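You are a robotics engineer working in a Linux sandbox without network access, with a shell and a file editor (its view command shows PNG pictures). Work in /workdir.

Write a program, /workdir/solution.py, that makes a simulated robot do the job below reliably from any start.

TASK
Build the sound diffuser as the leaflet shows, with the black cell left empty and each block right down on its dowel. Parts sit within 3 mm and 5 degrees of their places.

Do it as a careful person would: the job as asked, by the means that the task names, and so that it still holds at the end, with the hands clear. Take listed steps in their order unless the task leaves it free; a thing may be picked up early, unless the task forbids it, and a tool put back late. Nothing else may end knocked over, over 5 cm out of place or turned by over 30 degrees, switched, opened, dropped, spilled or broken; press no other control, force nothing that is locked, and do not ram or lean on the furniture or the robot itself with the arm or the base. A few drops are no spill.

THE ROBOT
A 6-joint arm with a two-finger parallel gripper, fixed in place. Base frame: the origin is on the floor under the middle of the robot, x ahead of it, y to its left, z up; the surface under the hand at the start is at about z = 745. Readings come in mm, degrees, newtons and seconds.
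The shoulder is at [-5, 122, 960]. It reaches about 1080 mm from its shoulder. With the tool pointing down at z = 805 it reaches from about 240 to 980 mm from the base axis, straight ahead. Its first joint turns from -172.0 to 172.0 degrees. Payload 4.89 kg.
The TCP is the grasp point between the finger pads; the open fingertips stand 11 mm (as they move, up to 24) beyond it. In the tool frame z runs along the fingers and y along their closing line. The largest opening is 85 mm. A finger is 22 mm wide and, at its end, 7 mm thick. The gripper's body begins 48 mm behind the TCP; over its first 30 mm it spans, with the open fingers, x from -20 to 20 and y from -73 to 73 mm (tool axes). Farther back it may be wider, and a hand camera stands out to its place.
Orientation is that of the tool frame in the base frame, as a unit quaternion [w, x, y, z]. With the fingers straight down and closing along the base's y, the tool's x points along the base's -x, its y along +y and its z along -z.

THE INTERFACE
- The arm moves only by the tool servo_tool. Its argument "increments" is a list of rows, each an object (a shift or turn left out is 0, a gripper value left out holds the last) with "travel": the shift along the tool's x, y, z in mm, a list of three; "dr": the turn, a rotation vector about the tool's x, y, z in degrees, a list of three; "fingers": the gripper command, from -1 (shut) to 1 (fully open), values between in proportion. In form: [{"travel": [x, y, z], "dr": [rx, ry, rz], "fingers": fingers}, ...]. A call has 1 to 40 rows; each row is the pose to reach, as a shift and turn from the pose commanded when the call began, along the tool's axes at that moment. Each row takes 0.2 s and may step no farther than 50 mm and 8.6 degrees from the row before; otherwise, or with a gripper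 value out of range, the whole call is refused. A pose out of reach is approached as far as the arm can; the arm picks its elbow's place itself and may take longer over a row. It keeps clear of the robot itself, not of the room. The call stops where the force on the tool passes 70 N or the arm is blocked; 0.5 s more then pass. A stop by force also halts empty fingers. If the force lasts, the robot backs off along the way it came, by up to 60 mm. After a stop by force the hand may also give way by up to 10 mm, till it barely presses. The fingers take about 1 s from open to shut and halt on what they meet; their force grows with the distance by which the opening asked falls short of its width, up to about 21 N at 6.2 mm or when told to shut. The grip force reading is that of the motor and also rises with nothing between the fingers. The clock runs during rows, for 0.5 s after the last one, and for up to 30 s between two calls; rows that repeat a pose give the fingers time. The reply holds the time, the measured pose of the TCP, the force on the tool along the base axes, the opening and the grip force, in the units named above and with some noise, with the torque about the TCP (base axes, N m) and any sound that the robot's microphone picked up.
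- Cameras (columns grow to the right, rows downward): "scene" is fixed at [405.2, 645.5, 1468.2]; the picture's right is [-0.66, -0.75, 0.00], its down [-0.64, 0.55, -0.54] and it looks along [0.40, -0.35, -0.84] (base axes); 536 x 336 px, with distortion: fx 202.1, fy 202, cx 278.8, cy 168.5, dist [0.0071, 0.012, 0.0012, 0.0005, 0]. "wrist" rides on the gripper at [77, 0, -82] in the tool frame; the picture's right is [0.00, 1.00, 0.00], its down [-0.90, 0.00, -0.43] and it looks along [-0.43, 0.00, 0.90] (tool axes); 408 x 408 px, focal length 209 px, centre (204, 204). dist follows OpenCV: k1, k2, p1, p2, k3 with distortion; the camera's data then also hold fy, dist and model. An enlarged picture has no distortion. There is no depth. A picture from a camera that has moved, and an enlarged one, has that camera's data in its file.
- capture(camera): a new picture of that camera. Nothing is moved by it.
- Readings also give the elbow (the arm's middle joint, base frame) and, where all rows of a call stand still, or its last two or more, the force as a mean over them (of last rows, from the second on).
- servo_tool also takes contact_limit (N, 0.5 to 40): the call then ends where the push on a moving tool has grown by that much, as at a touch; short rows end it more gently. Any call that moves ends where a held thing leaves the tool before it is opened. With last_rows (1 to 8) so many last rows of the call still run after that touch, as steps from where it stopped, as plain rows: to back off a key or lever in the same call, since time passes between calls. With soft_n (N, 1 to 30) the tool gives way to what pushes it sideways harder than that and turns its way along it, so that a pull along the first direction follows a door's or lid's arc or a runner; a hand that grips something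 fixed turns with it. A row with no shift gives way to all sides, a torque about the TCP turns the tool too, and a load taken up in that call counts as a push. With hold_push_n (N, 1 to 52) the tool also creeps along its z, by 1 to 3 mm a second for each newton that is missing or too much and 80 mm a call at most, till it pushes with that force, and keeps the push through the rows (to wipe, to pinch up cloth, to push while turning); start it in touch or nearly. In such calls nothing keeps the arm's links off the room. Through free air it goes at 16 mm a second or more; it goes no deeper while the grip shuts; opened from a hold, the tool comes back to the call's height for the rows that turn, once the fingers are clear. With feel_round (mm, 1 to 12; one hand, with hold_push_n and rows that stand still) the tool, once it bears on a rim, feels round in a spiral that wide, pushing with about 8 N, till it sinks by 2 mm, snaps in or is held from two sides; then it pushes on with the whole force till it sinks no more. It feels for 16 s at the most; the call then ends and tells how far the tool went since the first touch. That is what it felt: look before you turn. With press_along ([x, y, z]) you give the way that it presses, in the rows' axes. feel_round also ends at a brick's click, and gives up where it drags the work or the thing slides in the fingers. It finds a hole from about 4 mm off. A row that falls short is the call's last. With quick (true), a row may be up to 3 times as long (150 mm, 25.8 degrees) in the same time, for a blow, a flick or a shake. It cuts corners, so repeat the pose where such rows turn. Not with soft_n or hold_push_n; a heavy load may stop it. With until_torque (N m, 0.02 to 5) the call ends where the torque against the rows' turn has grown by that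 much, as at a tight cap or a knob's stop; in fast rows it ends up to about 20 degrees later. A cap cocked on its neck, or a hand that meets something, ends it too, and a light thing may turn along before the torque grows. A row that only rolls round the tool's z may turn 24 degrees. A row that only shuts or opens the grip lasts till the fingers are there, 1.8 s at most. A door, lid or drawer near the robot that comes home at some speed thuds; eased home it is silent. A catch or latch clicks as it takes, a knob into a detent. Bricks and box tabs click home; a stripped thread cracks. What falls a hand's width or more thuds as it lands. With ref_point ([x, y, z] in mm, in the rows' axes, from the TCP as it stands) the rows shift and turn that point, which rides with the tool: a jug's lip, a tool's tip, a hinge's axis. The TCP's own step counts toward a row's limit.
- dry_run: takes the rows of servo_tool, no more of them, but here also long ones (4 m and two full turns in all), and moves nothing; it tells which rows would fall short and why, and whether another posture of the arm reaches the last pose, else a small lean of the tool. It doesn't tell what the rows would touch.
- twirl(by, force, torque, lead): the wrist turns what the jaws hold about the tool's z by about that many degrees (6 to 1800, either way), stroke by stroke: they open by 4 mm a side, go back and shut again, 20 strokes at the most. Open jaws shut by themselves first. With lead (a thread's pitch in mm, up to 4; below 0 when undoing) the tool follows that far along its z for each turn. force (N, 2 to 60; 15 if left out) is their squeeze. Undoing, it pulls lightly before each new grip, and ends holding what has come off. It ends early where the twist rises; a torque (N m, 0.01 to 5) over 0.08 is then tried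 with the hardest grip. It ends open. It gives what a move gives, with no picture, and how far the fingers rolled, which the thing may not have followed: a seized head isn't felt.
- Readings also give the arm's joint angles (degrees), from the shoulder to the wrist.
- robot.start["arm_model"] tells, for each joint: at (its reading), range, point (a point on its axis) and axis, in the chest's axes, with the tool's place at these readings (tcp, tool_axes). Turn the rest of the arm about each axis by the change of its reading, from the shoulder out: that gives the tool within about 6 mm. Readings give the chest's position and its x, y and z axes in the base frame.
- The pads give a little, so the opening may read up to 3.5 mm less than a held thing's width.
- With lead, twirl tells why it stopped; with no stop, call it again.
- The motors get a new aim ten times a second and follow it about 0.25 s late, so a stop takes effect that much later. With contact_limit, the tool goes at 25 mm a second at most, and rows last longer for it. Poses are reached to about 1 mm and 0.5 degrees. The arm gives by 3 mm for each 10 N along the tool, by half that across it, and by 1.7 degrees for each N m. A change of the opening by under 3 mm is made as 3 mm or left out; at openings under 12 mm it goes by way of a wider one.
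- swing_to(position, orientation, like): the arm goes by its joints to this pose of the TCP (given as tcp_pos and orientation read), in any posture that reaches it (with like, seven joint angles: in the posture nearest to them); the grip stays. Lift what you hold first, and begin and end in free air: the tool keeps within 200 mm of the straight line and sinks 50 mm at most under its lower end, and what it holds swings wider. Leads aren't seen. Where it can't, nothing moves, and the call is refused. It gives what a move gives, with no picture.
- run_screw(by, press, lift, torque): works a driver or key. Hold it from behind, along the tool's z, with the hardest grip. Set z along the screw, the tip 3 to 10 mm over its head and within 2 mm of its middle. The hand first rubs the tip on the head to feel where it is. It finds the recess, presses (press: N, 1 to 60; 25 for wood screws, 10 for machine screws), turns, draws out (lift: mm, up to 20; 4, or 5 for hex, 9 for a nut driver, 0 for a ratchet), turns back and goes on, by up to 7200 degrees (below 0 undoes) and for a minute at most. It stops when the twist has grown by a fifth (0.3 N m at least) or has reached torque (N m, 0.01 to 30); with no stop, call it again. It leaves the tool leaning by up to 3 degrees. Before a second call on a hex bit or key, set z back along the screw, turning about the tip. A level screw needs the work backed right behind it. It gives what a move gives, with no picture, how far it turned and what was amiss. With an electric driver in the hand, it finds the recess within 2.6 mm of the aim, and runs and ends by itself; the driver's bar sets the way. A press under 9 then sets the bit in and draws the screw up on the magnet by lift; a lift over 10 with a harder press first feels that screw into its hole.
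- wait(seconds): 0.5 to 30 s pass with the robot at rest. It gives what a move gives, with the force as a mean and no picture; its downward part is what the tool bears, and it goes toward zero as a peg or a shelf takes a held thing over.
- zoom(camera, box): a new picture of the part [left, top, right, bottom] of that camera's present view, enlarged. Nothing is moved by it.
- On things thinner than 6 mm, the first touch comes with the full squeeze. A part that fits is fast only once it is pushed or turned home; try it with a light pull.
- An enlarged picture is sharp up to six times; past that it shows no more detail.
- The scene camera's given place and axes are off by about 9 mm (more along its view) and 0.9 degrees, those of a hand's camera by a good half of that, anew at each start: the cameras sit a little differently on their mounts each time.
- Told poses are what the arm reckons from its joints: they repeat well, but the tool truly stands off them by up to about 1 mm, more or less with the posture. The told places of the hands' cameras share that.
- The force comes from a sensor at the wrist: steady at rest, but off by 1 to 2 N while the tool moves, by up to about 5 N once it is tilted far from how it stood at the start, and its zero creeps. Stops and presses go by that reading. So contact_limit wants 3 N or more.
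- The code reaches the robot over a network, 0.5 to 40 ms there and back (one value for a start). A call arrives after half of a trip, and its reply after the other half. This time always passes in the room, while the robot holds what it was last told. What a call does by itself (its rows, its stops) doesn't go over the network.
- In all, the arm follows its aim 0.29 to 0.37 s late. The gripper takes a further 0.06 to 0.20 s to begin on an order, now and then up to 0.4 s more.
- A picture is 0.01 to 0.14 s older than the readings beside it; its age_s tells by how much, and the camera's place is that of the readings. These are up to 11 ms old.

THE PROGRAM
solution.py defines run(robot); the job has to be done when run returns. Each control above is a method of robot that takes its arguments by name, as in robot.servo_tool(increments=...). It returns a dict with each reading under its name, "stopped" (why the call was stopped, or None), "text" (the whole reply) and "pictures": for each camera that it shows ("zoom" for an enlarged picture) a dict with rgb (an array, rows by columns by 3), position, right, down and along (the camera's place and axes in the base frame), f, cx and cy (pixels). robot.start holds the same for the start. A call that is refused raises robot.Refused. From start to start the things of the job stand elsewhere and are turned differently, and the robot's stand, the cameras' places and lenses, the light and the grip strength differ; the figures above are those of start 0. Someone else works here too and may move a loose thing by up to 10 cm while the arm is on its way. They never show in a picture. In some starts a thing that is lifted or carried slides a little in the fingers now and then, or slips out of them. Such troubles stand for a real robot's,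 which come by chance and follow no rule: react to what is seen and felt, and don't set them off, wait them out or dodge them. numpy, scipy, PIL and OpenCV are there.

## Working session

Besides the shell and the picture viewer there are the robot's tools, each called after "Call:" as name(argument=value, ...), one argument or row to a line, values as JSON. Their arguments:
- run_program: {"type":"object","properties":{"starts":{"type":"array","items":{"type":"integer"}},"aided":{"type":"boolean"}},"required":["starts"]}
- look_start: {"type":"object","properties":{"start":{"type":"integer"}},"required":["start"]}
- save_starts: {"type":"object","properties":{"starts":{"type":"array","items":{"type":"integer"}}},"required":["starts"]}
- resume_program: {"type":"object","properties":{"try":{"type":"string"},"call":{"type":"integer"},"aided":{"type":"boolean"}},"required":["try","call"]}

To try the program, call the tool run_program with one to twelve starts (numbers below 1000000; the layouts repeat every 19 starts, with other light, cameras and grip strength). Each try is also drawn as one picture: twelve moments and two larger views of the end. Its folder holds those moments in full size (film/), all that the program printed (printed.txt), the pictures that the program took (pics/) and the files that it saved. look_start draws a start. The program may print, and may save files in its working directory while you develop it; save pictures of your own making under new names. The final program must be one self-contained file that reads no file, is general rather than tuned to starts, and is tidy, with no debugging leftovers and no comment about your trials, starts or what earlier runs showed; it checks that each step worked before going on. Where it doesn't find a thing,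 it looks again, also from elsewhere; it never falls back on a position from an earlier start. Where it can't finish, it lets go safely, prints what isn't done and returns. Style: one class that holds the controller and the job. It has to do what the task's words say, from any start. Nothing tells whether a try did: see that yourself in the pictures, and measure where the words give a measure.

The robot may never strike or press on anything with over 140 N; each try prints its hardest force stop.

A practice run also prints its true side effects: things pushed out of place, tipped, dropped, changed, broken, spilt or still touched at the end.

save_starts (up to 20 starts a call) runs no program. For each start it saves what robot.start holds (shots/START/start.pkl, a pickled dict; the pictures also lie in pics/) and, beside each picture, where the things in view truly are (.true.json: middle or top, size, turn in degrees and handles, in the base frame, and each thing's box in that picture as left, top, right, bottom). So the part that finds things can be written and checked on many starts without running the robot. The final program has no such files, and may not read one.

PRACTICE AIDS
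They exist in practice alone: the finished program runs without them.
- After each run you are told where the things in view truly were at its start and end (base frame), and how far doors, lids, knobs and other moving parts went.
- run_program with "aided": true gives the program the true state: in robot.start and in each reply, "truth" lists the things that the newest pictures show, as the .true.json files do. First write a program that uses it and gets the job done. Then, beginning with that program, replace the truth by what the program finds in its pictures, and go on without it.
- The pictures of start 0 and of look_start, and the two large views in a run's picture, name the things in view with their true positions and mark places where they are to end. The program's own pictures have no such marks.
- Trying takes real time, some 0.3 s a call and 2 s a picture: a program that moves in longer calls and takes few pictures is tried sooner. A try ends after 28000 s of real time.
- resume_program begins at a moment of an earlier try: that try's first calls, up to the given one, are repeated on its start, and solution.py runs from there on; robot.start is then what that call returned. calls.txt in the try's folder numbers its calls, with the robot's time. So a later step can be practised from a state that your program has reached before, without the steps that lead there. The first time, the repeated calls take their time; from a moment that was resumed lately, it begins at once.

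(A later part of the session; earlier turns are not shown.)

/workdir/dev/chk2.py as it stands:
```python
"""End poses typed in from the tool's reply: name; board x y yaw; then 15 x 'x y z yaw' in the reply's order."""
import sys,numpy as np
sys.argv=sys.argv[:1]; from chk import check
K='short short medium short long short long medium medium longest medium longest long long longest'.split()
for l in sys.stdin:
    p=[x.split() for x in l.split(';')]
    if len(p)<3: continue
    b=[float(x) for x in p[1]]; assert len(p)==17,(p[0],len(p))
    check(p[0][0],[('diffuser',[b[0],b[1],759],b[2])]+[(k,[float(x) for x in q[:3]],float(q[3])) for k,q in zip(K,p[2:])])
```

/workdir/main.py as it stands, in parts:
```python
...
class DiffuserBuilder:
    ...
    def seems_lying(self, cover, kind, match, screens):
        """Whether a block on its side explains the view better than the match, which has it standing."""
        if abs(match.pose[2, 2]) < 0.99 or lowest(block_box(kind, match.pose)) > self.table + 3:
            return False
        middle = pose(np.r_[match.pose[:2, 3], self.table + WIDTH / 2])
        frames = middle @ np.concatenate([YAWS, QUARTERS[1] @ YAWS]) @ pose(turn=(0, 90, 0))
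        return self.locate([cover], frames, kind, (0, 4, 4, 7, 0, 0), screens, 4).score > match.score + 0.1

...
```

```bash
cd /workdir && sed -i 's/screens, 4).score > match.score + 0.1$/screens, 4).score > match.score + 0.15/' main.py && diff main.py dev/main_v5.py; cp main.py dev/main_v6.py; cp main.py solution.py && python3 -m py_compile solution.py && awk 'length>120' solution.py | wc -l; python3 -m pyflakes solution.py 2>&1 | head; python3 -c "
for s in (611003,611004,611005,611006,611007,611008,611009,611010,611011,611012,611013,611014,611015,611016,611017,611018,611019,611020,611021): print(s, s%19, end='; ')"
```

```text
1186c1186
<         return self.locate([cover], frames, kind, (0, 4, 4, 7, 0, 0), screens, 4).score > match.score + 0.15
---
>         return self.locate([cover], frames, kind, (0, 4, 4, 7, 0, 0), screens, 4).score > match.score + 0.1
0
python3.13: No module named pyflakes
611003 1; 611004 2; 611005 3; 611006 4; 611007 5; 611008 6; 611009 7; 611010 8; 611011 9; 611012 10; 611013 11; 611014 12; 611015 13; 611016 14; 611017 15; 611018 16; 611019 17; 611020 18; 611021 0; 
```

Call:
run_program(
  starts=[611003,611004,611005,611006,611007,611008,611009,611010,611011,611012],
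  aided=false,
)

```text
start 611003: the program ran to its end; ended at 493 s after 254 calls; force stops 0; side effects: none; picture: runs/036_start611003/film.png
truly, at the start (base frame, mm): diffuser board middle [571.0, 265.0, 759.0], turned 1.0 degrees; short diffuser block middle [553.0, 408.0, 760.0], turned 65.0 degrees; short diffuser block middle [577.0, 119.0, 760.0], turned -87.0 degrees; medium diffuser block middle [704.0, 424.0, 771.0], turned -73.0 degrees; short diffuser block middle [684.0, 100.0, 760.0], turned -90.0 degrees; long diffuser block middle [744.0, 361.0, 782.0], turned -93.0 degrees; short diffuser block middle [751.0, 121.0, 760.0], turned -104.0 degrees; long diffuser block middle [575.0, 497.0, 782.0], turned -107.0 degrees; medium diffuser block middle [522.0, 60.0, 771.0], turned 178.0 degrees; medium diffuser block middle [649.0, 522.0, 771.0], turned -102.0 degrees; longest diffuser block middle [668.0, -10.0, 793.0], turned -107.0 degrees; medium diffuser block middle [725.0, 514.0, 771.0], turned -81.0 degrees; longest diffuser block middle [626.0, 56.0, 793.0], turned -88.0 degrees; long diffuser block middle [554.0, 593.0, 782.0], turned -68.0 degrees; long diffuser block middle [573.0, -6.0, 782.0], turned 15.0 degrees; longest diffuser block middle [663.0, 613.0, 793.0], turned -59.0 degrees
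truly, at the end (base frame, mm): diffuser board middle [570.0, 265.0, 759.0], turned 1.0 degrees; short diffuser block middle [589.0, 327.0, 775.0], turned 92.0 degrees; short diffuser block middle [550.0, 244.0, 775.0], turned -88.0 degrees; medium diffuser block middle [631.0, 287.0, 786.0], turned 1.0 degrees; short diffuser block middle [507.0, 324.0, 775.0], turned -88.0 degrees; long diffuser block middle [509.0, 243.0, 797.0], turned -89.0 degrees; short diffuser block middle [551.0, 203.0, 775.0], turned -178.0 degrees; long diffuser block middle [633.0, 205.0, 797.0], turned -178.0 degrees; medium diffuser block middle [592.0, 204.0, 786.0], turned -88.0 degrees; medium diffuser block middle [630.0, 328.0, 786.0], turned -88.0 degrees; longest diffuser block middle [549.0, 284.0, 808.0], turned -178.0 degrees; medium diffuser block middle [590.0, 285.0, 786.0], turned 2.0 degrees; longest diffuser block middle [508.0, 284.0, 808.0], turned -89.0 degrees; long diffuser block middle [632.0, 246.0, 797.0], turned 2.0 degrees; long diffuser block middle [548.0, 325.0, 797.0], turned 2.0 degrees; longest diffuser block middle [591.0, 245.0, 808.0], turned -88.0 degrees
The diffuser is built.

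start 611004: the program ran to its end; ended at 529 s after 265 calls; force stops 0; side effects: none; picture: runs/036_start611004/film.png
truly, at the start (base frame, mm): diffuser board middle [759.0, 258.0, 759.0], turned -84.0 degrees; short diffuser block middle [490.0, 259.0, 760.0], turned -169.0 degrees; short diffuser block middle [613.0, 181.0, 760.0], turned -78.0 degrees; medium diffuser block middle [659.0, 409.0, 771.0], turned -115.0 degrees; short diffuser block middle [749.0, 115.0, 760.0], turned -83.0 degrees; long diffuser block middle [847.0, 419.0, 782.0], turned -68.0 degrees; short diffuser block middle [853.0, 117.0, 760.0], turned -90.0 degrees; long diffuser block middle [587.0, 461.0, 782.0], turned -119.0 degrees; medium diffuser block middle [591.0, 13.0, 771.0], turned -94.0 degrees; medium diffuser block middle [776.0, 404.0, 771.0], turned -16.0 degrees; longest diffuser block middle [719.0, 52.0, 793.0], turned -104.0 degrees; medium diffuser block middle [857.0, 511.0, 771.0], turned -101.0 degrees; longest diffuser block middle [839.0, 23.0, 793.0], turned -57.0 degrees; long diffuser block middle [711.0, 610.0, 782.0], turned 166.0 degrees; long diffuser block middle [563.0, 115.0, 782.0], turned 73.0 degrees; longest diffuser block middle [536.0, 634.0, 793.0], turned 179.0 degrees
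truly, at the end (base frame, mm): diffuser board middle [758.0, 259.0, 759.0], turned -84.0 degrees; short diffuser block middle [735.0, 276.0, 775.0], turned -173.0 degrees; short diffuser block middle [694.0, 272.0, 775.0], turned -84.0 degrees; medium diffuser block middle [781.0, 241.0, 786.0], turned 96.0 degrees; short diffuser block middle [822.0, 245.0, 775.0], turned 7.0 degrees; long diffuser block middle [704.0, 191.0, 797.0], turned 6.0 degrees; short diffuser block middle [812.0, 326.0, 775.0], turned -84.0 degrees; long diffuser block middle [817.0, 286.0, 797.0], turned -84.0 degrees; medium diffuser block middle [700.0, 231.0, 786.0], turned -83.0 degrees; medium diffuser block middle [785.0, 200.0, 786.0], turned -84.0 degrees; longest diffuser block middle [776.0, 281.0, 808.0], turned 6.0 degrees; medium diffuser block middle [826.0, 204.0, 786.0], turned 6.0 degrees; longest diffuser block middle [772.0, 322.0, 808.0], turned 6.0 degrees; long diffuser block middle [744.0, 196.0, 797.0], turned 96.0 degrees; long diffuser block middle [731.0, 318.0, 797.0], turned 96.0 degrees; longest diffuser block middle [740.0, 236.0, 808.0], turned 96.0 degrees
The diffuser is built.

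start 611005: the program ran to its end; ended at 802 s after 405 calls; force stops 0; side effects: none; picture: runs/036_start611005/film.png
truly, at the start (base frame, mm): diffuser board middle [740.0, 263.0, 759.0], turned 84.0 degrees; short diffuser block middle [692.0, 508.0, 760.0], turned -98.0 degrees; short diffuser block middle [552.0, 151.0, 760.0], turned -122.0 degrees; medium diffuser block middle [697.0, 420.0, 771.0], turned -59.0 degrees; short diffuser block middle [682.0, 97.0, 760.0], turned -98.0 degrees; long diffuser block middle [787.0, 426.0, 782.0], turned -114.0 degrees; short diffuser block middle [748.0, 76.0, 760.0], turned -110.0 degrees; long diffuser block middle [561.0, 364.0, 782.0], turned -85.0 degrees; medium diffuser block middle [445.0, 98.0, 771.0], turned 121.0 degrees; medium diffuser block middle [599.0, 493.0, 771.0], turned -105.0 degrees; longest diffuser block middle [679.0, 26.0, 793.0], turned 24.0 degrees; medium diffuser block middle [890.0, 493.0, 771.0], turned -119.0 degrees; longest diffuser block middle [827.0, 35.0, 793.0], turned -87.0 degrees; long diffuser block middle [582.0, 585.0, 782.0], turned -98.0 degrees; long diffuser block middle [556.0, -104.0, 782.0], turned 166.0 degrees; longest diffuser block middle [821.0, 637.0, 793.0], turned 162.0 degrees
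truly, at the end (base frame, mm): diffuser board middle [740.0, 260.0, 759.0], turned 84.0 degrees; short diffuser block middle [673.0, 205.0, 775.0], turned -96.0 degrees; short diffuser block middle [800.0, 233.0, 775.0], turned -96.0 degrees; medium diffuser block middle [803.0, 273.0, 786.0], turned -6.0 degrees; short diffuser block middle [758.0, 237.0, 775.0], turned 174.0 degrees; long diffuser block middle [754.0, 196.0, 797.0], turned -96.0 degrees; short diffuser block middle [682.0, 286.0, 775.0], turned -96.0 degrees; long diffuser block middle [677.0, 246.0, 797.0], turned -96.0 degrees; medium diffuser block middle [686.0, 328.0, 786.0], turned 174.0 degrees; medium diffuser block middle [722.0, 282.0, 786.0], turned 174.0 degrees; longest diffuser block middle [714.0, 201.0, 808.0], turned 174.0 degrees; medium diffuser block middle [726.0, 323.0, 786.0], turned 174.0 degrees; longest diffuser block middle [763.0, 278.0, 808.0], turned -6.0 degrees; long diffuser block middle [808.0, 315.0, 797.0], turned -96.0 degrees; long diffuser block middle [767.0, 319.0, 797.0], turned -96.0 degrees; longest diffuser block middle [718.0, 241.0, 808.0], turned 174.0 degrees
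The diffuser is built.

start 611006: the program ran to its end; ended at 490 s after 254 calls; force stops 0; side effects: none; picture: runs/036_start611006/film.png
truly, at the start (base frame, mm): diffuser board middle [659.0, 224.0, 759.0], turned -84.0 degrees; short diffuser block middle [583.0, 371.0, 760.0], turned -104.0 degrees; short diffuser block middle [509.0, 121.0, 760.0], turned -121.0 degrees; medium diffuser block middle [655.0, 382.0, 771.0], turned -88.0 degrees; short diffuser block middle [589.0, 70.0, 760.0], turned -90.0 degrees; long diffuser block middle [727.0, 384.0, 782.0], turned -87.0 degrees; short diffuser block middle [753.0, 50.0, 760.0], turned -89.0 degrees; long diffuser block middle [491.0, 378.0, 782.0], turned -100.0 degrees; medium diffuser block middle [469.0, 40.0, 771.0], turned 148.0 degrees; medium diffuser block middle [662.0, 449.0, 771.0], turned -105.0 degrees; longest diffuser block middle [602.0, -1.0, 793.0], turned 19.0 degrees; medium diffuser block middle [755.0, 470.0, 771.0], turned -86.0 degrees; longest diffuser block middle [829.0, 10.0, 793.0], turned -61.0 degrees; long diffuser block middle [552.0, 503.0, 782.0], turned -122.0 degrees; long diffuser block middle [676.0, -99.0, 782.0], turned -142.0 degrees; longest diffuser block middle [701.0, 529.0, 793.0], turned -7.0 degrees
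truly, at the end (base frame, mm): diffuser board middle [659.0, 224.0, 759.0], turned -84.0 degrees; short diffuser block middle [636.0, 243.0, 775.0], turned -83.0 degrees; short diffuser block middle [723.0, 211.0, 775.0], turned -173.0 degrees; medium diffuser block middle [686.0, 166.0, 786.0], turned -173.0 degrees; short diffuser block middle [713.0, 292.0, 775.0], turned -83.0 degrees; long diffuser block middle [605.0, 157.0, 797.0], turned -173.0 degrees; short diffuser block middle [596.0, 238.0, 775.0], turned -83.0 degrees; long diffuser block middle [631.0, 283.0, 797.0], turned -83.0 degrees; medium diffuser block middle [681.0, 206.0, 786.0], turned 97.0 degrees; medium diffuser block middle [600.0, 197.0, 786.0], turned -83.0 degrees; longest diffuser block middle [641.0, 202.0, 808.0], turned 97.0 degrees; medium diffuser block middle [727.0, 170.0, 786.0], turned 7.0 degrees; longest diffuser block middle [673.0, 288.0, 808.0], turned 7.0 degrees; long diffuser block middle [718.0, 252.0, 797.0], turned -83.0 degrees; long diffuser block middle [645.0, 161.0, 797.0], turned -83.0 degrees; longest diffuser block middle [677.0, 247.0, 808.0], turned -83.0 degrees
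The diffuser is built.

start 611007: the program ran to its end; ended at 513 s after 268 calls; force stops 0; side effects: none; picture: runs/036_start611007/film.png
truly, at the start (base frame, mm): diffuser board middle [758.0, -118.0, 759.0], turned -166.0 degrees; short diffuser block middle [860.0, -274.0, 760.0], turned 66.0 degrees; short diffuser block middle [845.0, 61.0, 760.0], turned 102.0 degrees; medium diffuser block middle [703.0, -279.0, 771.0], turned 75.0 degrees; short diffuser block middle [717.0, 56.0, 760.0], turned 90.0 degrees; long diffuser block middle [635.0, -271.0, 782.0], turned 91.0 degrees; short diffuser block middle [634.0, 54.0, 760.0], turned 91.0 degrees; long diffuser block middle [848.0, -353.0, 782.0], turned 119.0 degrees; medium diffuser block middle [1005.0, 85.0, 771.0], turned 6.0 degrees; medium diffuser block middle [771.0, -313.0, 771.0], turned 91.0 degrees; longest diffuser block middle [755.0, 120.0, 793.0], turned 72.0 degrees; medium diffuser block middle [700.0, -376.0, 771.0], turned 90.0 degrees; longest diffuser block middle [666.0, 151.0, 793.0], turned -55.0 degrees; long diffuser block middle [891.0, -441.0, 782.0], turned 120.0 degrees; long diffuser block middle [738.0, 205.0, 782.0], turned -138.0 degrees; longest diffuser block middle [596.0, -375.0, 793.0], turned -78.0 degrees
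truly, at the end (base frame, mm): diffuser board middle [759.0, -118.0, 759.0], turned -166.0 degrees; short diffuser block middle [833.0, -163.0, 775.0], turned 104.0 degrees; short diffuser block middle [754.0, -182.0, 775.0], turned 13.0 degrees; medium diffuser block middle [744.0, -143.0, 786.0], turned 103.0 degrees; short diffuser block middle [764.0, -54.0, 775.0], turned 103.0 degrees; long diffuser block middle [685.0, -73.0, 797.0], turned 104.0 degrees; short diffuser block middle [774.0, -93.0, 775.0], turned 103.0 degrees; long diffuser block middle [694.0, -113.0, 797.0], turned -166.0 degrees; medium diffuser block middle [724.0, -63.0, 786.0], turned 14.0 degrees; medium diffuser block middle [714.0, -192.0, 786.0], turned 14.0 degrees; longest diffuser block middle [783.0, -134.0, 808.0], turned 103.0 degrees; medium diffuser block middle [704.0, -153.0, 786.0], turned -167.0 degrees; longest diffuser block middle [824.0, -124.0, 808.0], turned 14.0 degrees; long diffuser block middle [814.0, -84.0, 797.0], turned 103.0 degrees; long diffuser block middle [794.0, -173.0, 797.0], turned -166.0 degrees; longest diffuser block middle [734.0, -103.0, 808.0], turned -166.0 degrees
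The diffuser is built.

start 611008: the program ran to its end; ended at 482 s after 245 calls; force stops 0; side effects: none; picture: runs/036_start611008/film.png
truly, at the start (base frame, mm): diffuser board middle [554.0, -456.0, 759.0], turned -66.0 degrees; short diffuser block middle [477.0, -267.0, 760.0], turned -173.0 degrees; short diffuser block middle [386.0, -535.0, 760.0], turned -146.0 degrees; medium diffuser block middle [661.0, -337.0, 771.0], turned -131.0 degrees; short diffuser block middle [431.0, -582.0, 760.0], turned -119.0 degrees; long diffuser block middle [716.0, -383.0, 782.0], turned -142.0 degrees; short diffuser block middle [505.0, -648.0, 760.0], turned -142.0 degrees; long diffuser block middle [576.0, -220.0, 782.0], turned -100.0 degrees; medium diffuser block middle [310.0, -436.0, 771.0], turned -83.0 degrees; medium diffuser block middle [686.0, -243.0, 771.0], turned -162.0 degrees; longest diffuser block middle [379.0, -653.0, 793.0], turned -156.0 degrees; medium diffuser block middle [751.0, -296.0, 771.0], turned -115.0 degrees; longest diffuser block middle [453.0, -688.0, 793.0], turned 112.0 degrees; long diffuser block middle [627.0, -141.0, 782.0], turned -107.0 degrees; long diffuser block middle [244.0, -660.0, 782.0], turned 167.0 degrees; longest diffuser block middle [843.0, -236.0, 793.0], turned -109.0 degrees
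truly, at the end (base frame, mm): diffuser board middle [554.0, -456.0, 759.0], turned -66.0 degrees; short diffuser block middle [618.0, -449.0, 775.0], turned -155.0 degrees; short diffuser block middle [489.0, -462.0, 775.0], turned -66.0 degrees; medium diffuser block middle [634.0, -486.0, 786.0], turned -66.0 degrees; short diffuser block middle [584.0, -375.0, 775.0], turned -156.0 degrees; long diffuser block middle [523.0, -537.0, 797.0], turned 114.0 degrees; short diffuser block middle [527.0, -446.0, 775.0], turned -155.0 degrees; long diffuser block middle [560.0, -520.0, 797.0], turned -156.0 degrees; medium diffuser block middle [581.0, -466.0, 786.0], turned -156.0 degrees; medium diffuser block middle [506.0, -500.0, 786.0], turned 114.0 degrees; longest diffuser block middle [543.0, -483.0, 808.0], turned -156.0 degrees; medium diffuser block middle [597.0, -503.0, 786.0], turned -66.0 degrees; longest diffuser block middle [564.0, -429.0, 808.0], turned 25.0 degrees; long diffuser block middle [601.0, -411.0, 797.0], turned -66.0 degrees; long diffuser block middle [509.0, -408.0, 797.0], turned -155.0 degrees; longest diffuser block middle [547.0, -392.0, 808.0], turned -65.0 degrees
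The diffuser is built.

start 611009: the program ran to its end; ended at 630 s after 351 calls; force stops 0; side effects: none; picture: runs/036_start611009/film.png
truly, at the start (base frame, mm): diffuser board middle [758.0, 303.0, 759.0], turned -91.0 degrees; short diffuser block middle [595.0, 418.0, 760.0], turned -29.0 degrees; short diffuser block middle [574.0, 209.0, 760.0], turned -119.0 degrees; medium diffuser block middle [729.0, 452.0, 771.0], turned -47.0 degrees; short diffuser block middle [704.0, 151.0, 760.0], turned -69.0 degrees; long diffuser block middle [804.0, 439.0, 782.0], turned -105.0 degrees; short diffuser block middle [810.0, 166.0, 760.0], turned 97.0 degrees; long diffuser block middle [644.0, 497.0, 782.0], turned -93.0 degrees; medium diffuser block middle [486.0, 125.0, 771.0], turned 47.0 degrees; medium diffuser block middle [723.0, 548.0, 771.0], turned -86.0 degrees; longest diffuser block middle [699.0, 50.0, 793.0], turned -97.0 degrees; medium diffuser block middle [791.0, 528.0, 771.0], turned 91.0 degrees; longest diffuser block middle [781.0, 98.0, 793.0], turned -95.0 degrees; long diffuser block middle [645.0, 588.0, 782.0], turned -142.0 degrees; long diffuser block middle [519.0, 25.0, 782.0], turned -179.0 degrees; longest diffuser block middle [783.0, 609.0, 793.0], turned -101.0 degrees
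truly, at the end (base frame, mm): diffuser board middle [755.0, 302.0, 759.0], turned -90.0 degrees; short diffuser block middle [817.0, 364.0, 775.0], turned 0.0 degrees; short diffuser block middle [817.0, 281.0, 775.0], turned -90.0 degrees; medium diffuser block middle [776.0, 281.0, 786.0], turned 0.0 degrees; short diffuser block middle [693.0, 323.0, 775.0], turned -91.0 degrees; long diffuser block middle [735.0, 364.0, 797.0], turned -90.0 degrees; short diffuser block middle [735.0, 322.0, 775.0], turned -180.0 degrees; long diffuser block middle [734.0, 241.0, 797.0], turned 180.0 degrees; medium diffuser block middle [694.0, 282.0, 786.0], turned 90.0 degrees; medium diffuser block middle [775.0, 241.0, 786.0], turned 180.0 degrees; longest diffuser block middle [775.0, 323.0, 808.0], turned 0.0 degrees; medium diffuser block middle [816.0, 241.0, 786.0], turned 90.0 degrees; longest diffuser block middle [734.0, 281.0, 808.0], turned 180.0 degrees; long diffuser block middle [817.0, 322.0, 797.0], turned -180.0 degrees; long diffuser block middle [693.0, 241.0, 797.0], turned -90.0 degrees; longest diffuser block middle [775.0, 364.0, 808.0], turned 180.0 degrees
The diffuser is built.

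start 611010: the program ran to its end; ended at 585 s after 296 calls; force stops 0; side effects: none; picture: runs/036_start611010/film.png
truly, at the start (base frame, mm): diffuser board middle [594.0, 254.0, 759.0], turned -4.0 degrees; short diffuser block middle [539.0, 432.0, 760.0], turned 101.0 degrees; short diffuser block middle [649.0, 83.0, 760.0], turned -110.0 degrees; medium diffuser block middle [819.0, 373.0, 771.0], turned -122.0 degrees; short diffuser block middle [840.0, 199.0, 760.0], turned -85.0 degrees; long diffuser block middle [739.0, 347.0, 782.0], turned -89.0 degrees; short diffuser block middle [768.0, 168.0, 760.0], turned 86.0 degrees; long diffuser block middle [619.0, 497.0, 782.0], turned -66.0 degrees; medium diffuser block middle [565.0, 65.0, 771.0], turned -107.0 degrees; medium diffuser block middle [709.0, 522.0, 771.0], turned -93.0 degrees; longest diffuser block middle [721.0, 16.0, 793.0], turned -102.0 degrees; medium diffuser block middle [789.0, 513.0, 771.0], turned -111.0 degrees; longest diffuser block middle [854.0, -4.0, 793.0], turned -86.0 degrees; long diffuser block middle [652.0, 614.0, 782.0], turned -114.0 degrees; long diffuser block middle [653.0, -53.0, 782.0], turned 118.0 degrees; longest diffuser block middle [815.0, 592.0, 793.0], turned 178.0 degrees
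truly, at the end (base frame, mm): diffuser board middle [595.0, 254.0, 759.0], turned -4.0 degrees; short diffuser block middle [620.0, 314.0, 775.0], turned 176.0 degrees; short diffuser block middle [538.0, 320.0, 775.0], turned -94.0 degrees; medium diffuser block middle [658.0, 270.0, 786.0], turned -94.0 degrees; short diffuser block middle [570.0, 194.0, 775.0], turned -4.0 degrees; long diffuser block middle [651.0, 189.0, 797.0], turned -4.0 degrees; short diffuser block middle [573.0, 235.0, 775.0], turned 86.0 degrees; long diffuser block middle [532.0, 238.0, 797.0], turned -94.0 degrees; medium diffuser block middle [617.0, 273.0, 786.0], turned 176.0 degrees; medium diffuser block middle [610.0, 191.0, 786.0], turned -94.0 degrees; longest diffuser block middle [576.0, 276.0, 808.0], turned -94.0 degrees; medium diffuser block middle [661.0, 311.0, 786.0], turned -94.0 degrees; longest diffuser block middle [614.0, 233.0, 808.0], turned -4.0 degrees; long diffuser block middle [655.0, 229.0, 797.0], turned 176.0 degrees; long diffuser block middle [579.0, 317.0, 797.0], turned 86.0 degrees; longest diffuser block middle [535.0, 280.0, 808.0], turned 86.0 degrees
The diffuser is built.

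start 611011: the program ran to its end; ended at 484 s after 245 calls; force stops 0; side effects: none; picture: runs/036_start611011/film.png
truly, at the start (base frame, mm): diffuser board middle [614.0, 322.0, 759.0], turned -94.0 degrees; short diffuser block middle [567.0, 475.0, 760.0], turned 62.0 degrees; short diffuser block middle [596.0, 178.0, 760.0], turned -71.0 degrees; medium diffuser block middle [668.0, 466.0, 771.0], turned -99.0 degrees; short diffuser block middle [665.0, 120.0, 760.0], turned -56.0 degrees; long diffuser block middle [731.0, 488.0, 782.0], turned -102.0 degrees; short diffuser block middle [750.0, 132.0, 760.0], turned -88.0 degrees; long diffuser block middle [586.0, 549.0, 782.0], turned -82.0 degrees; medium diffuser block middle [542.0, 37.0, 771.0], turned -73.0 degrees; medium diffuser block middle [672.0, 552.0, 771.0], turned -100.0 degrees; longest diffuser block middle [528.0, 175.0, 793.0], turned -9.0 degrees; medium diffuser block middle [738.0, 586.0, 771.0], turned -84.0 degrees; longest diffuser block middle [850.0, 160.0, 793.0], turned -75.0 degrees; long diffuser block middle [568.0, 640.0, 782.0], turned 67.0 degrees; long diffuser block middle [464.0, 31.0, 782.0], turned -132.0 degrees; longest diffuser block middle [694.0, 660.0, 793.0], turned -30.0 degrees
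truly, at the end (base frame, mm): diffuser board middle [614.0, 322.0, 759.0], turned -94.0 degrees; short diffuser block middle [679.0, 379.0, 775.0], turned 86.0 degrees; short diffuser block middle [595.0, 344.0, 775.0], turned -95.0 degrees; medium diffuser block middle [629.0, 259.0, 786.0], turned -95.0 degrees; short diffuser block middle [554.0, 347.0, 775.0], turned -95.0 degrees; long diffuser block middle [589.0, 262.0, 797.0], turned -4.0 degrees; short diffuser block middle [673.0, 296.0, 775.0], turned -95.0 degrees; long diffuser block middle [548.0, 265.0, 797.0], turned -95.0 degrees; medium diffuser block middle [670.0, 255.0, 786.0], turned -4.0 degrees; medium diffuser block middle [632.0, 300.0, 786.0], turned 175.0 degrees; longest diffuser block middle [591.0, 303.0, 808.0], turned -95.0 degrees; medium diffuser block middle [551.0, 306.0, 786.0], turned -94.0 degrees; longest diffuser block middle [636.0, 341.0, 808.0], turned -5.0 degrees; long diffuser block middle [676.0, 337.0, 797.0], turned 85.0 degrees; long diffuser block middle [598.0, 385.0, 797.0], turned -95.0 degrees; longest diffuser block middle [639.0, 382.0, 808.0], turned -5.0 degrees
The diffuser is built.

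start 611012: the program ran to its end; ended at 555 s after 286 calls; force stops 0; side effects: none; picture: runs/036_start611012/film.png
truly, at the start (base frame, mm): diffuser board middle [676.0, 290.0, 759.0], turned -90.0 degrees; short diffuser block middle [486.0, 323.0, 760.0], turned 107.0 degrees; short diffuser block middle [559.0, 154.0, 760.0], turned -82.0 degrees; medium diffuser block middle [632.0, 431.0, 771.0], turned -98.0 degrees; short diffuser block middle [644.0, 72.0, 760.0], turned -16.0 degrees; long diffuser block middle [767.0, 427.0, 782.0], turned -86.0 degrees; short diffuser block middle [734.0, 52.0, 760.0], turned 152.0 degrees; long diffuser block middle [565.0, 552.0, 782.0], turned 3.0 degrees; medium diffuser block middle [477.0, 126.0, 771.0], turned 70.0 degrees; medium diffuser block middle [645.0, 525.0, 771.0], turned -66.0 degrees; longest diffuser block middle [632.0, 1.0, 793.0], turned -94.0 degrees; medium diffuser block middle [790.0, 501.0, 771.0], turned -102.0 degrees; longest diffuser block middle [718.0, 145.0, 793.0], turned -93.0 degrees; long diffuser block middle [581.0, 644.0, 782.0], turned 15.0 degrees; long diffuser block middle [468.0, -57.0, 782.0], turned 138.0 degrees; longest diffuser block middle [725.0, 582.0, 793.0], turned -19.0 degrees
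truly, at the end (base frame, mm): diffuser board middle [676.0, 290.0, 759.0], turned -90.0 degrees; short diffuser block middle [655.0, 311.0, 775.0], turned 90.0 degrees; short diffuser block middle [615.0, 310.0, 775.0], turned -90.0 degrees; medium diffuser block middle [615.0, 269.0, 786.0], turned -89.0 degrees; short diffuser block middle [737.0, 352.0, 775.0], turned 0.0 degrees; long diffuser block middle [656.0, 229.0, 797.0], turned 1.0 degrees; short diffuser block middle [737.0, 271.0, 775.0], turned -179.0 degrees; long diffuser block middle [615.0, 229.0, 797.0], turned 91.0 degrees; medium diffuser block middle [698.0, 229.0, 786.0], turned 1.0 degrees; medium diffuser block middle [738.0, 230.0, 786.0], turned -89.0 degrees; longest diffuser block middle [696.0, 311.0, 808.0], turned 1.0 degrees; medium diffuser block middle [697.0, 270.0, 786.0], turned -179.0 degrees; longest diffuser block middle [656.0, 270.0, 808.0], turned -89.0 degrees; long diffuser block middle [655.0, 352.0, 797.0], turned 0.0 degrees; long diffuser block middle [737.0, 312.0, 797.0], turned -89.0 degrees; longest diffuser block middle [696.0, 352.0, 808.0], turned -90.0 degrees
The diffuser is built.
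```

```bash
cd /workdir/dev && cat chk.py; ls ../runs/036_start611003; cat > e36.txt <<'EOF'
611003;570 265 1;589 327 775 92;550 244 775 -88;631 287 786 1;507 324 775 -88;509 243 797 -89;551 203 775 -178;633 205 797 -178;592 204 786 -88;630 328 786 -88;549 284 808 -178;590 285 786 2;508 284 808 -89;632 246 797 2;548 325 797 2;591 245 808 -88
611004;758 259 -84;735 276 775 -173;694 272 775 -84;781 241 786 96;822 245 775 7;704 191 797 6;812 326 775 -84;817 286 797 -84;700 231 786 -83;785 200 786 -84;776 281 808 6;826 204 786 6;772 322 808 6;744 196 797 96;731 318 797 96;740 236 808 96
611005;740 260 84;673 205 775 -96;800 233 775 -96;803 273 786 -6;758 237 775 174;754 196 797 -96;682 286 775 -96;677 246 797 -96;686 328 786 174;722 282 786 174;714 201 808 174;726 323 786 174;763 278 808 -6;808 315 797 -96;767 319 797 -96;718 241 808 174
611006;659 224 -84;636 243 775 -83;723 211 775 -173;686 166 786 -173;713 292 775 -83;605 157 797 -173;596 238 775 -83;631 283 797 -83;681 206 786 97;600 197 786 -83;641 202 808 97;727 170 786 7;673 288 808 7;718 252 797 -83;645 161 797 -83;677 247 808 -83
611007;759 -118 -166;833 -163 775 104;754 -182 775 13;744 -143 786 103;764 -54 775 103;685 -73 797 104;774 -93 775 103;694 -113 797 -166;724 -63 786 14;714 -192 786 14;783 -134 808 103;704 -153 786 -167;824 -124 808 14;814 -84 797 103;794 -173 797 -166;734 -103 808 -166
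611008;554 -456 -66;618 -449 775 -155;489 -462 775 -66;634 -486 786 -66;584 -375 775 -156;523 -537 797 114;527 -446 775 -155;560 -520 797 -156;581 -466 786 -156;506 -500 786 114;543 -483 808 -156;597 -503 786 -66;564 -429 808 25;601 -411 797 -66;509 -408 797 -155;547 -392 808 -65
611009;755 302 -90;817 364 775 0;817 281 775 -90;776 281 786 0;693 323 775 -91;735 364 797 -90;735 322 775 -180;734 241 797 180;694 282 786 90;775 241 786 180;775 323 808 0;816 241 786 90;734 281 808 180;817 322 797 -180;693 241 797 -90;775 364 808 180
611010;595 254 -4;620 314 775 176;538 320 775 -94;658 270 786 -94;570 194 775 -4;651 189 797 -4;573 235 775 86;532 238 797 -94;617 273 786 176;610 191 786 -94;576 276 808 -94;661 311 786 -94;614 233 808 -4;655 229 797 176;579 317 797 86;535 280 808 86
611011;614 322 -94;679 379 775 86;595 344 775 -95;629 259 786 -95;554 347 775 -95;589 262 797 -4;673 296 775 -95;548 265 797 -95;670 255 786 -4;632 300 786 175;591 303 808 -95;551 306 786 -94;636 341 808 -5;676 337 797 85;598 385 797 -95;639 382 808 -5
611012;676 290 -90;655 311 775 90;615 310 775 -90;615 269 786 -89;737 352 775 0;656 229 797 1;737 271 775 -179;615 229 797 91;698 229 786 1;738 230 786 -89;696 311 808 1;697 270 786 -179;656 270 808 -89;655 352 797 0;737 312 797 -89;696 352 808 -90
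EOF
OMP_NUM_THREADS=1 python3 chk2.py < e36.txt; for r in ../runs/036_*; do echo $r; awk '{print $4}' $r/calls.txt | cut -c1 | tr -d '\n'; echo; done
```

```text
"""End poses against the map. Arguments: aided run folders, or '-' for 'truly, at the end' lines on stdin."""
import sys,re,glob,pickle,numpy as np
KIND={'short':0,'medium':1,'long':2,'longest':3}
MAP=np.array([[2,1,0,-1],[2,3,0,2],[1,1,3,3],[1,0,2,0]])   # as the leaflet shows it from above: rows down, columns right
def check(name,things):
    board=[t for t in things if t[0]=='diffuser'][0]; blocks=[t for t in things if t[0]!='diffuser']
    best=None
    for q in range(4):
        a=np.radians(board[2]+90*q); R=np.array([[np.cos(a),-np.sin(a)],[np.sin(a),np.cos(a)]])
        errs=[];cells=set()
        for n,c,yaw in blocks:
            p=(np.array(c[:2])-board[1][:2])@R; col=int(round(p[0]/41+1.5)); row=int(round(1.5-p[1]/41))
            if not(0<=col<4 and 0<=row<4) or MAP[row,col]!=KIND[n]: continue
            cells.add((row,col))
            errs.append((np.hypot(p[0]-(col-1.5)*41,p[1]-(1.5-row)*41),abs(c[2]-775-11*KIND[n]),abs((yaw-board[2]+45)%90-45)))
        if best is None or len(cells)>best[0]: best=(len(cells),np.max(errs,0) if errs else None,q)
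    print(name,'right cells',best[0],'of',len(blocks),'worst xy %.1f z %.1f yaw %.0f'%tuple(best[1]),'quarter',best[2])
for arg in sys.argv[1:]:
    if arg=='-':
        for i,l in enumerate(sys.stdin):
            t=[(n,[float(x) for x in c.split(',')],float(y)) for n,c,y in re.findall(r'(\w+) (?:diffuser block|board) middle \[([^\]]*)\], turned (-?[\d.]+)',l)]
            if t: check(l.split()[0],t)
    else:
        d=pickle.load(open(sorted(glob.glob(arg+'/st_*'))[-1],'rb'))
        if d['truth']: check(arg.split('/')[-1],[(t['name'].split()[0],t['centre'],t['yaw']) for t in d['truth'] if 'diffuser' in t['name']])
calls.txt
film
film.png
pics
printed.txt
solution.py
611003 right cells 15 of 15 worst xy 1.5 z 0.0 yaw 1 quarter 2
611004 right cells 15 of 15 worst xy 1.6 z 0.0 yaw 1 quarter 2
611005 right cells 15 of 15 worst xy 1.3 z 0.0 yaw 0 quarter 2
611006 right cells 15 of 15 worst xy 1.2 z 0.0 yaw 1 quarter 2
611007 right cells 15 of 15 worst xy 1.4 z 0.0 yaw 1 quarter 2
611008 right cells 15 of 15 worst xy 1.7 z 0.0 yaw 1 quarter 2
611009 right cells 15 of 15 worst xy 0.7 z 0.0 yaw 1 quarter 2
611010 right cells 15 of 15 worst xy 1.3 z 0.0 yaw 0 quarter 2
611011 right cells 15 of 15 worst xy 1.7 z 0.0 yaw 1 quarter 2
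611012 right cells 15 of 15 worst xy 1.6 z 0.0 yaw 1 quarter 2
../runs/036_start611003
scscscscsscsczszszszszszszszszscscscscscsssszcssscscscsssszcssscscscsssszcssscscscsssszcssscscscsssszcssscscscsssszcssscscscsssszcssscscscsssszcssscscscsssszcssscscscsssszcssscscscsssszcssscscscsssszcssscscscsssszcssscscscsssszcssscscscsssszcssscszszszsz
../runs/036_start611004
scsczszszszszszszszszscscscscscscscsssszcssscscscsssszcssscscscsssszcssscscsscsssszcssscscscsssszcssscscscsssszcssscscscsssszcssscscscsssszcssscscscsssszcszsszsssscscscsssszcszsszsszsssscscscsssszcssscscscsssszcssscscscsssszcssscscscsssszcssscscscsssszcssscszszszsz
../runs/036_start611005
scsczszszszszszszszszscscscscscsssszcszsszsssscscscsssszcssscscsscsssszcssscscscsssszcssscscscsssszcssscscscsssszcssscscscssssszszszszsszscscsssszcszsszsszsszsszsszsszsszsszsszsssscsszszszszscscsssszsssscscsssszcssscscscsssszszszszscscsssszcssscscscsssszszszszscscscscsssszszszszscscsssszcssscscscssssszszszszscscsssszcssscscscsssszcssscscscsssszszszszszscscsssszcssscscscsssszcssscsscscsssszcssscszszszsz
../runs/036_start611006
scsczszszszszszszszszscscscscscsssszcssscscscsssszcssscscscsssszcssscscscsssszcssscscscsssszcszsszsssscscscsssszcssscscscsssszcssscscscsssszcssscscscsssszcssscscscsssszcssscscscsssszcssscscscsssszcssscscscsssszcssscscscsssszcszsssscscscsssszcssscszszszsz
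../runs/036_start611007
scscsczszszszszszszszszscscscscscsssszcszsssscscscsssszcszsssscscscscscsssszcssscscscsssszcssscscscsssszcssscscscsssszcssscscscsssszcssscscscsssszcssscscscsssszcssscscscsssszcssscscscsssszcszsssscscscsssszcssscscscsssszcssscscscsssszcssscscscsssszcssscszszszszszszszsz
../runs/036_start611008
scsczszszszszszszszszscscscscscsssszcssscscscsssszcssscscscsssszcssscscscsssszcssscscscsssszcssscscscsssszcssscscscsssszcssscscscsssszcssscscscsssszcssscscscsssszcssscscscsssszcssscscscsssszcssscscscsssszcssscscscsssszcssscscscsssszcssscszszszsz
../runs/036_start611009
scsczszszszszszszszszscscscscscsssszcssscscscsssszcszsszsszsszsszsszsszsszsszsszsszssszszsssssszszszszscscsssszcssscscscsssszcssscscscsssszcssscscscsssszcssscscscsssszcszsszsszsssscscscsssszcssscscscscscscsssszcszsssscscsssszcssscscscsssszcssscscscsssszcssscscscsssszcssscscscsssszcszsssscscscsssszcszsszsssscscscsssszcssscscscsssszcszsszsssscszszszsz
../runs/036_start611010
scscscscsscscsczszszszszszszszszscscscscscsssszcssscscscscscsssszcssscscscsssszcssscscscsssszcssscscscsssszcszsszsssscscscsssszcssscscscsssszcssscscscsssszszszszscscsssszcssscscscsssszcssscscscsssszcssscscscsssszcssscscscsssszcssscscscsssszcssscscscsssszszszszscscsssszcssscscscsssszcssscszszszsz
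../runs/036_start611011
scsczszszszszszszszszscscscscscsssszcssscscscsssszcssscscscsssszcssscscscsssszcssscscscsssszcssscscscsssszcssscscscsssszcssscscscsssszcssscscscsssszcssscscscsssszcssscscscsssszcssscscscsssszcssscscscsssszcssscscscsssszcssscscscsssszcssscszszszsz
../runs/036_start611012
scsczszszszszszszszszscscscscscsssszcssscscscsssszcssscscscscscsssszcssscscscsssszcssscscscsssszcssscscscsssszcssscscscsssszcssscscscsssszcssscscscsssszcssscscscsssszcszsszsssscscscsssszcssscscscsssszszszszszscscscsssszsssscscsssszcssscscscsssszcssscscscsssszcssscscscsssszcssscszszszsz
```

View /workdir/runs/036_start611005/film.png

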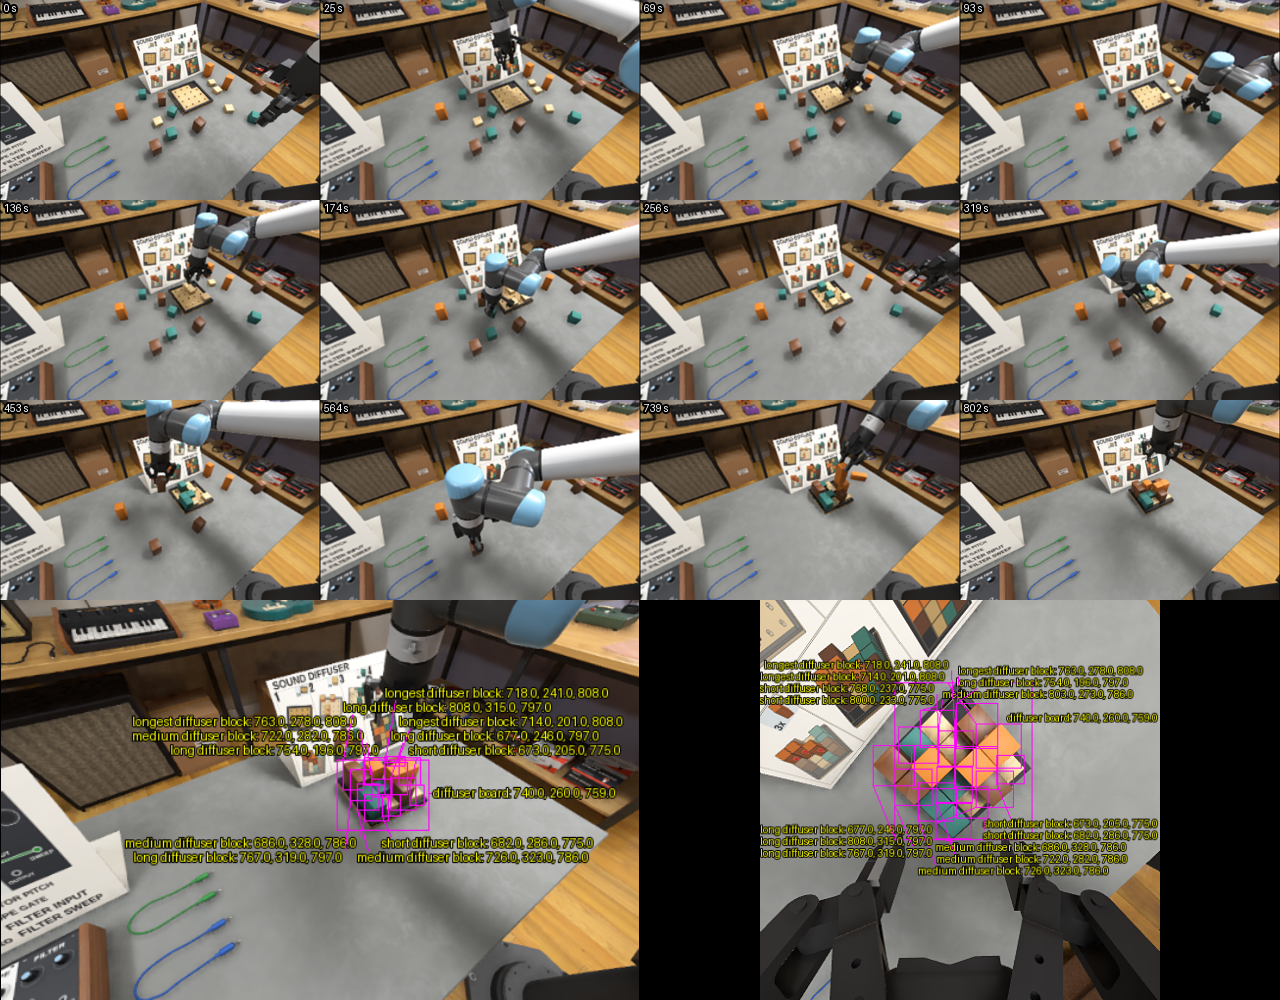

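```bash
cd /workdir/runs && sed -n 40,110p 036_start611009/calls.txt | cut -c1-170; ls 036_start611009/pics | sed -n 1,90p | tr '\n' ' '
```

```text
40 71.7 s servo_tool
41 71.7 s capture
42 75.0 s servo_tool
43 75.0 s capture
44 77.8 s servo_tool
45 77.8 s capture
46 81.4 s servo_tool
47 82.8 s servo_tool
48 85.2 s servo_tool
49 89.3 s servo_tool
50 89.3 s zoom
51 89.6 s capture
52 93.1 s servo_tool
53 93.1 s zoom
54 94.4 s servo_tool
55 96.9 s servo_tool
56 96.9 s zoom
57 98.3 s servo_tool
58 100.6 s servo_tool
59 100.6 s zoom
60 101.9 s servo_tool
61 103.5 s servo_tool
62 103.5 s zoom
63 104.8 s servo_tool
64 107.8 s servo_tool
65 107.8 s zoom
66 109.1 s servo_tool
67 111.3 s servo_tool
68 111.3 s zoom
69 112.6 s servo_tool
70 114.4 s servo_tool
71 114.4 s zoom
72 115.8 s servo_tool
73 117.3 s servo_tool
74 117.3 s zoom
75 118.7 s servo_tool
76 121.0 s servo_tool
77 121.0 s zoom
78 122.3 s servo_tool
79 123.8 s servo_tool
80 123.8 s zoom
81 125.2 s servo_tool
82 126.7 s servo_tool
83 126.7 s zoom
84 128.0 s servo_tool
85 129.0 s servo_tool
86 135.7 s servo_tool
87 135.7 s zoom
88 137.1 s servo_tool
89 137.1 s zoom
90 138.4 s servo_tool
91 139.9 s servo_tool
92 141.1 s servo_tool
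93 142.8 s servo_tool
94 144.0 s servo_tool
95 147.4 s servo_tool
96 147.4 s zoom
97 151.7 s servo_tool
98 151.7 s zoom
99 154.6 s servo_tool
100 154.6 s zoom
101 158.7 s servo_tool
102 158.7 s zoom
103 165.2 s servo_tool
104 165.2 s capture
105 167.8 s servo_tool
106 167.8 s capture
107 171.4 s servo_tool
108 172.8 s servo_tool
109 175.3 s servo_tool
110 180.3 s servo_tool
000_scene.json 000_scene.png 000_wrist.json 000_wrist.png 002_wrist.json 002_wrist.png 005_wrist.json 005_wrist.png 006_zoom.json 006_zoom.png 009_zoom.json 009_zoom.png 011_zoom.json 011_zoom.png 014_zoom.json 014_zoom.png 016_zoom.json 016_zoom.png 019_zoom.json 019_zoom.png 021_zoom.json 021_zoom.png 024_zoom.json 024_zoom.png 026_zoom.json 026_zoom.png 029_wrist.json 029_wrist.png 031_wrist.json 031_wrist.png 034_wrist.json 034_wrist.png 036_wrist.json 036_wrist.png 039_wrist.json 039_wrist.png 046_zoom.json 046_zoom.png 047_wrist.json 047_wrist.png 052_wrist.json 052_wrist.png 054_wrist.json 054_wrist.png 057_wrist.json 057_wrist.png 064_zoom.json 064_zoom.png 065_wrist.json 065_wrist.png 067_zoom.json 067_zoom.png 071_zoom.json 071_zoom.png 075_zoom.json 075_zoom.png 078_zoom.json 078_zoom.png 082_zoom.json 082_zoom.png 085_zoom.json 085_zoom.png 089_zoom.json 089_zoom.png 092_zoom.json 092_zoom.png 096_zoom.json 096_zoom.png 099_zoom.json 099_zoom.png 102_zoom.json 102_zoom.png 108_zoom.json 108_zoom.png 110_zoom.json 110_zoom.png 118_zoom.json 118_zoom.png 121_zoom.json 121_zoom.png 123_zoom.json 123_zoom.png 125_zoom.json 125_zoom.png 128_wrist.json 128_wrist.png 130_wrist.json 130_wrist.png 136_zoom.json 136_zoom.png 
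```

View /workdir/runs/036_start611009/film.png

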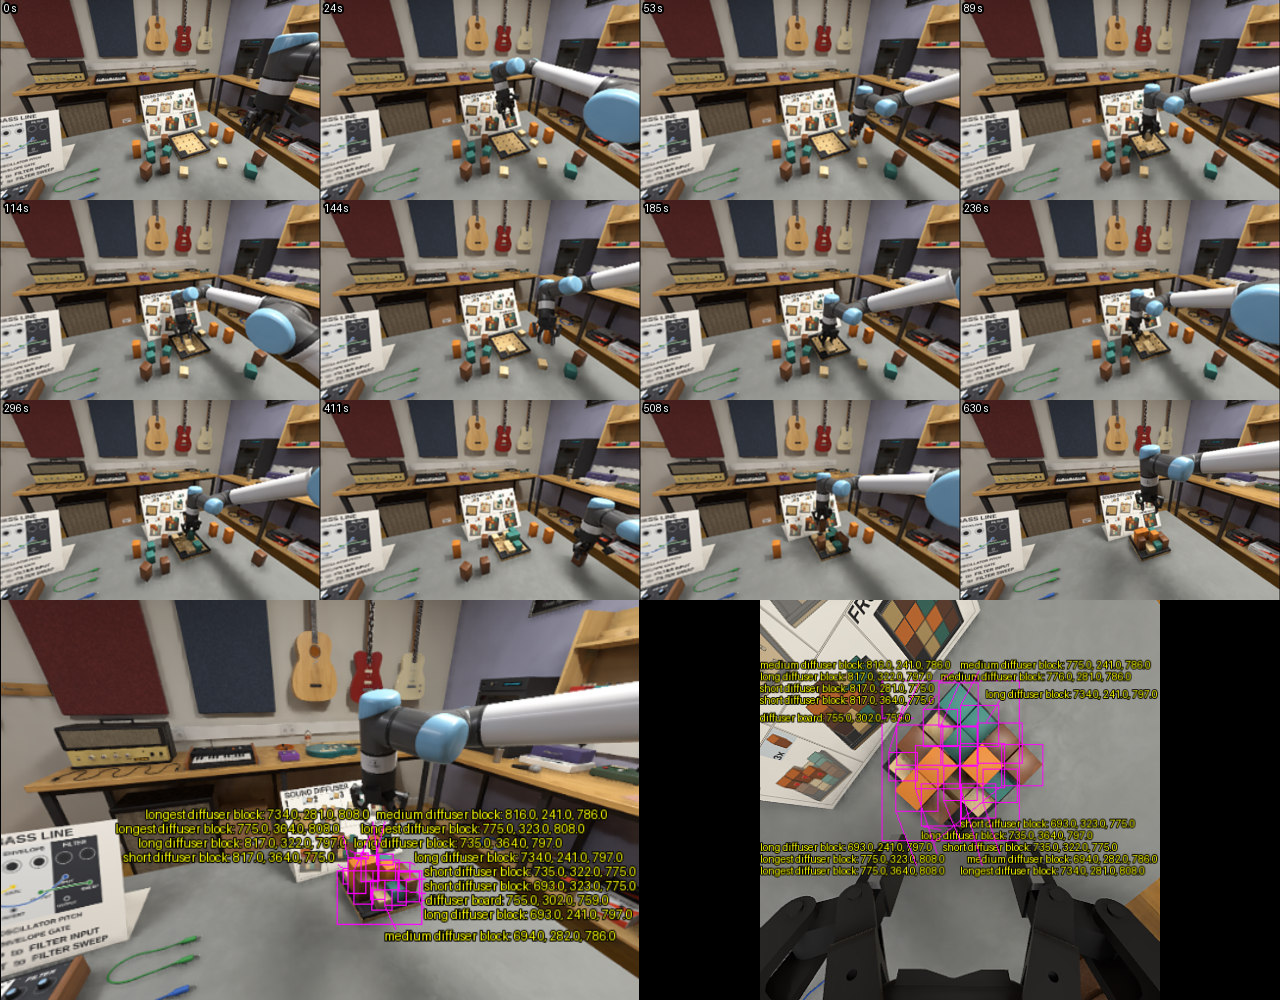

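```bash
cd /workdir/runs && python3 - <<'EOF'
from PIL import Image, ImageDraw
import glob
d='036_start611009/pics/'
names=['057_wrist','064_zoom','065_wrist','067_zoom','071_zoom','075_zoom','078_zoom','085_zoom','096_zoom','102_zoom','108_zoom','110_zoom']
W=Image.new('RGB',(4*380,3*380))
for i,n in enumerate(names):
    im=Image.open(d+n+'.png').convert('RGB').resize((380,380)); ImageDraw.Draw(im).text((4,4),n,fill='red'); W.paste(im,((i%4)*380,(i//4)*380))
W.save('/workdir/dev/m1.png')
EOF
```

```text
(no output)
```

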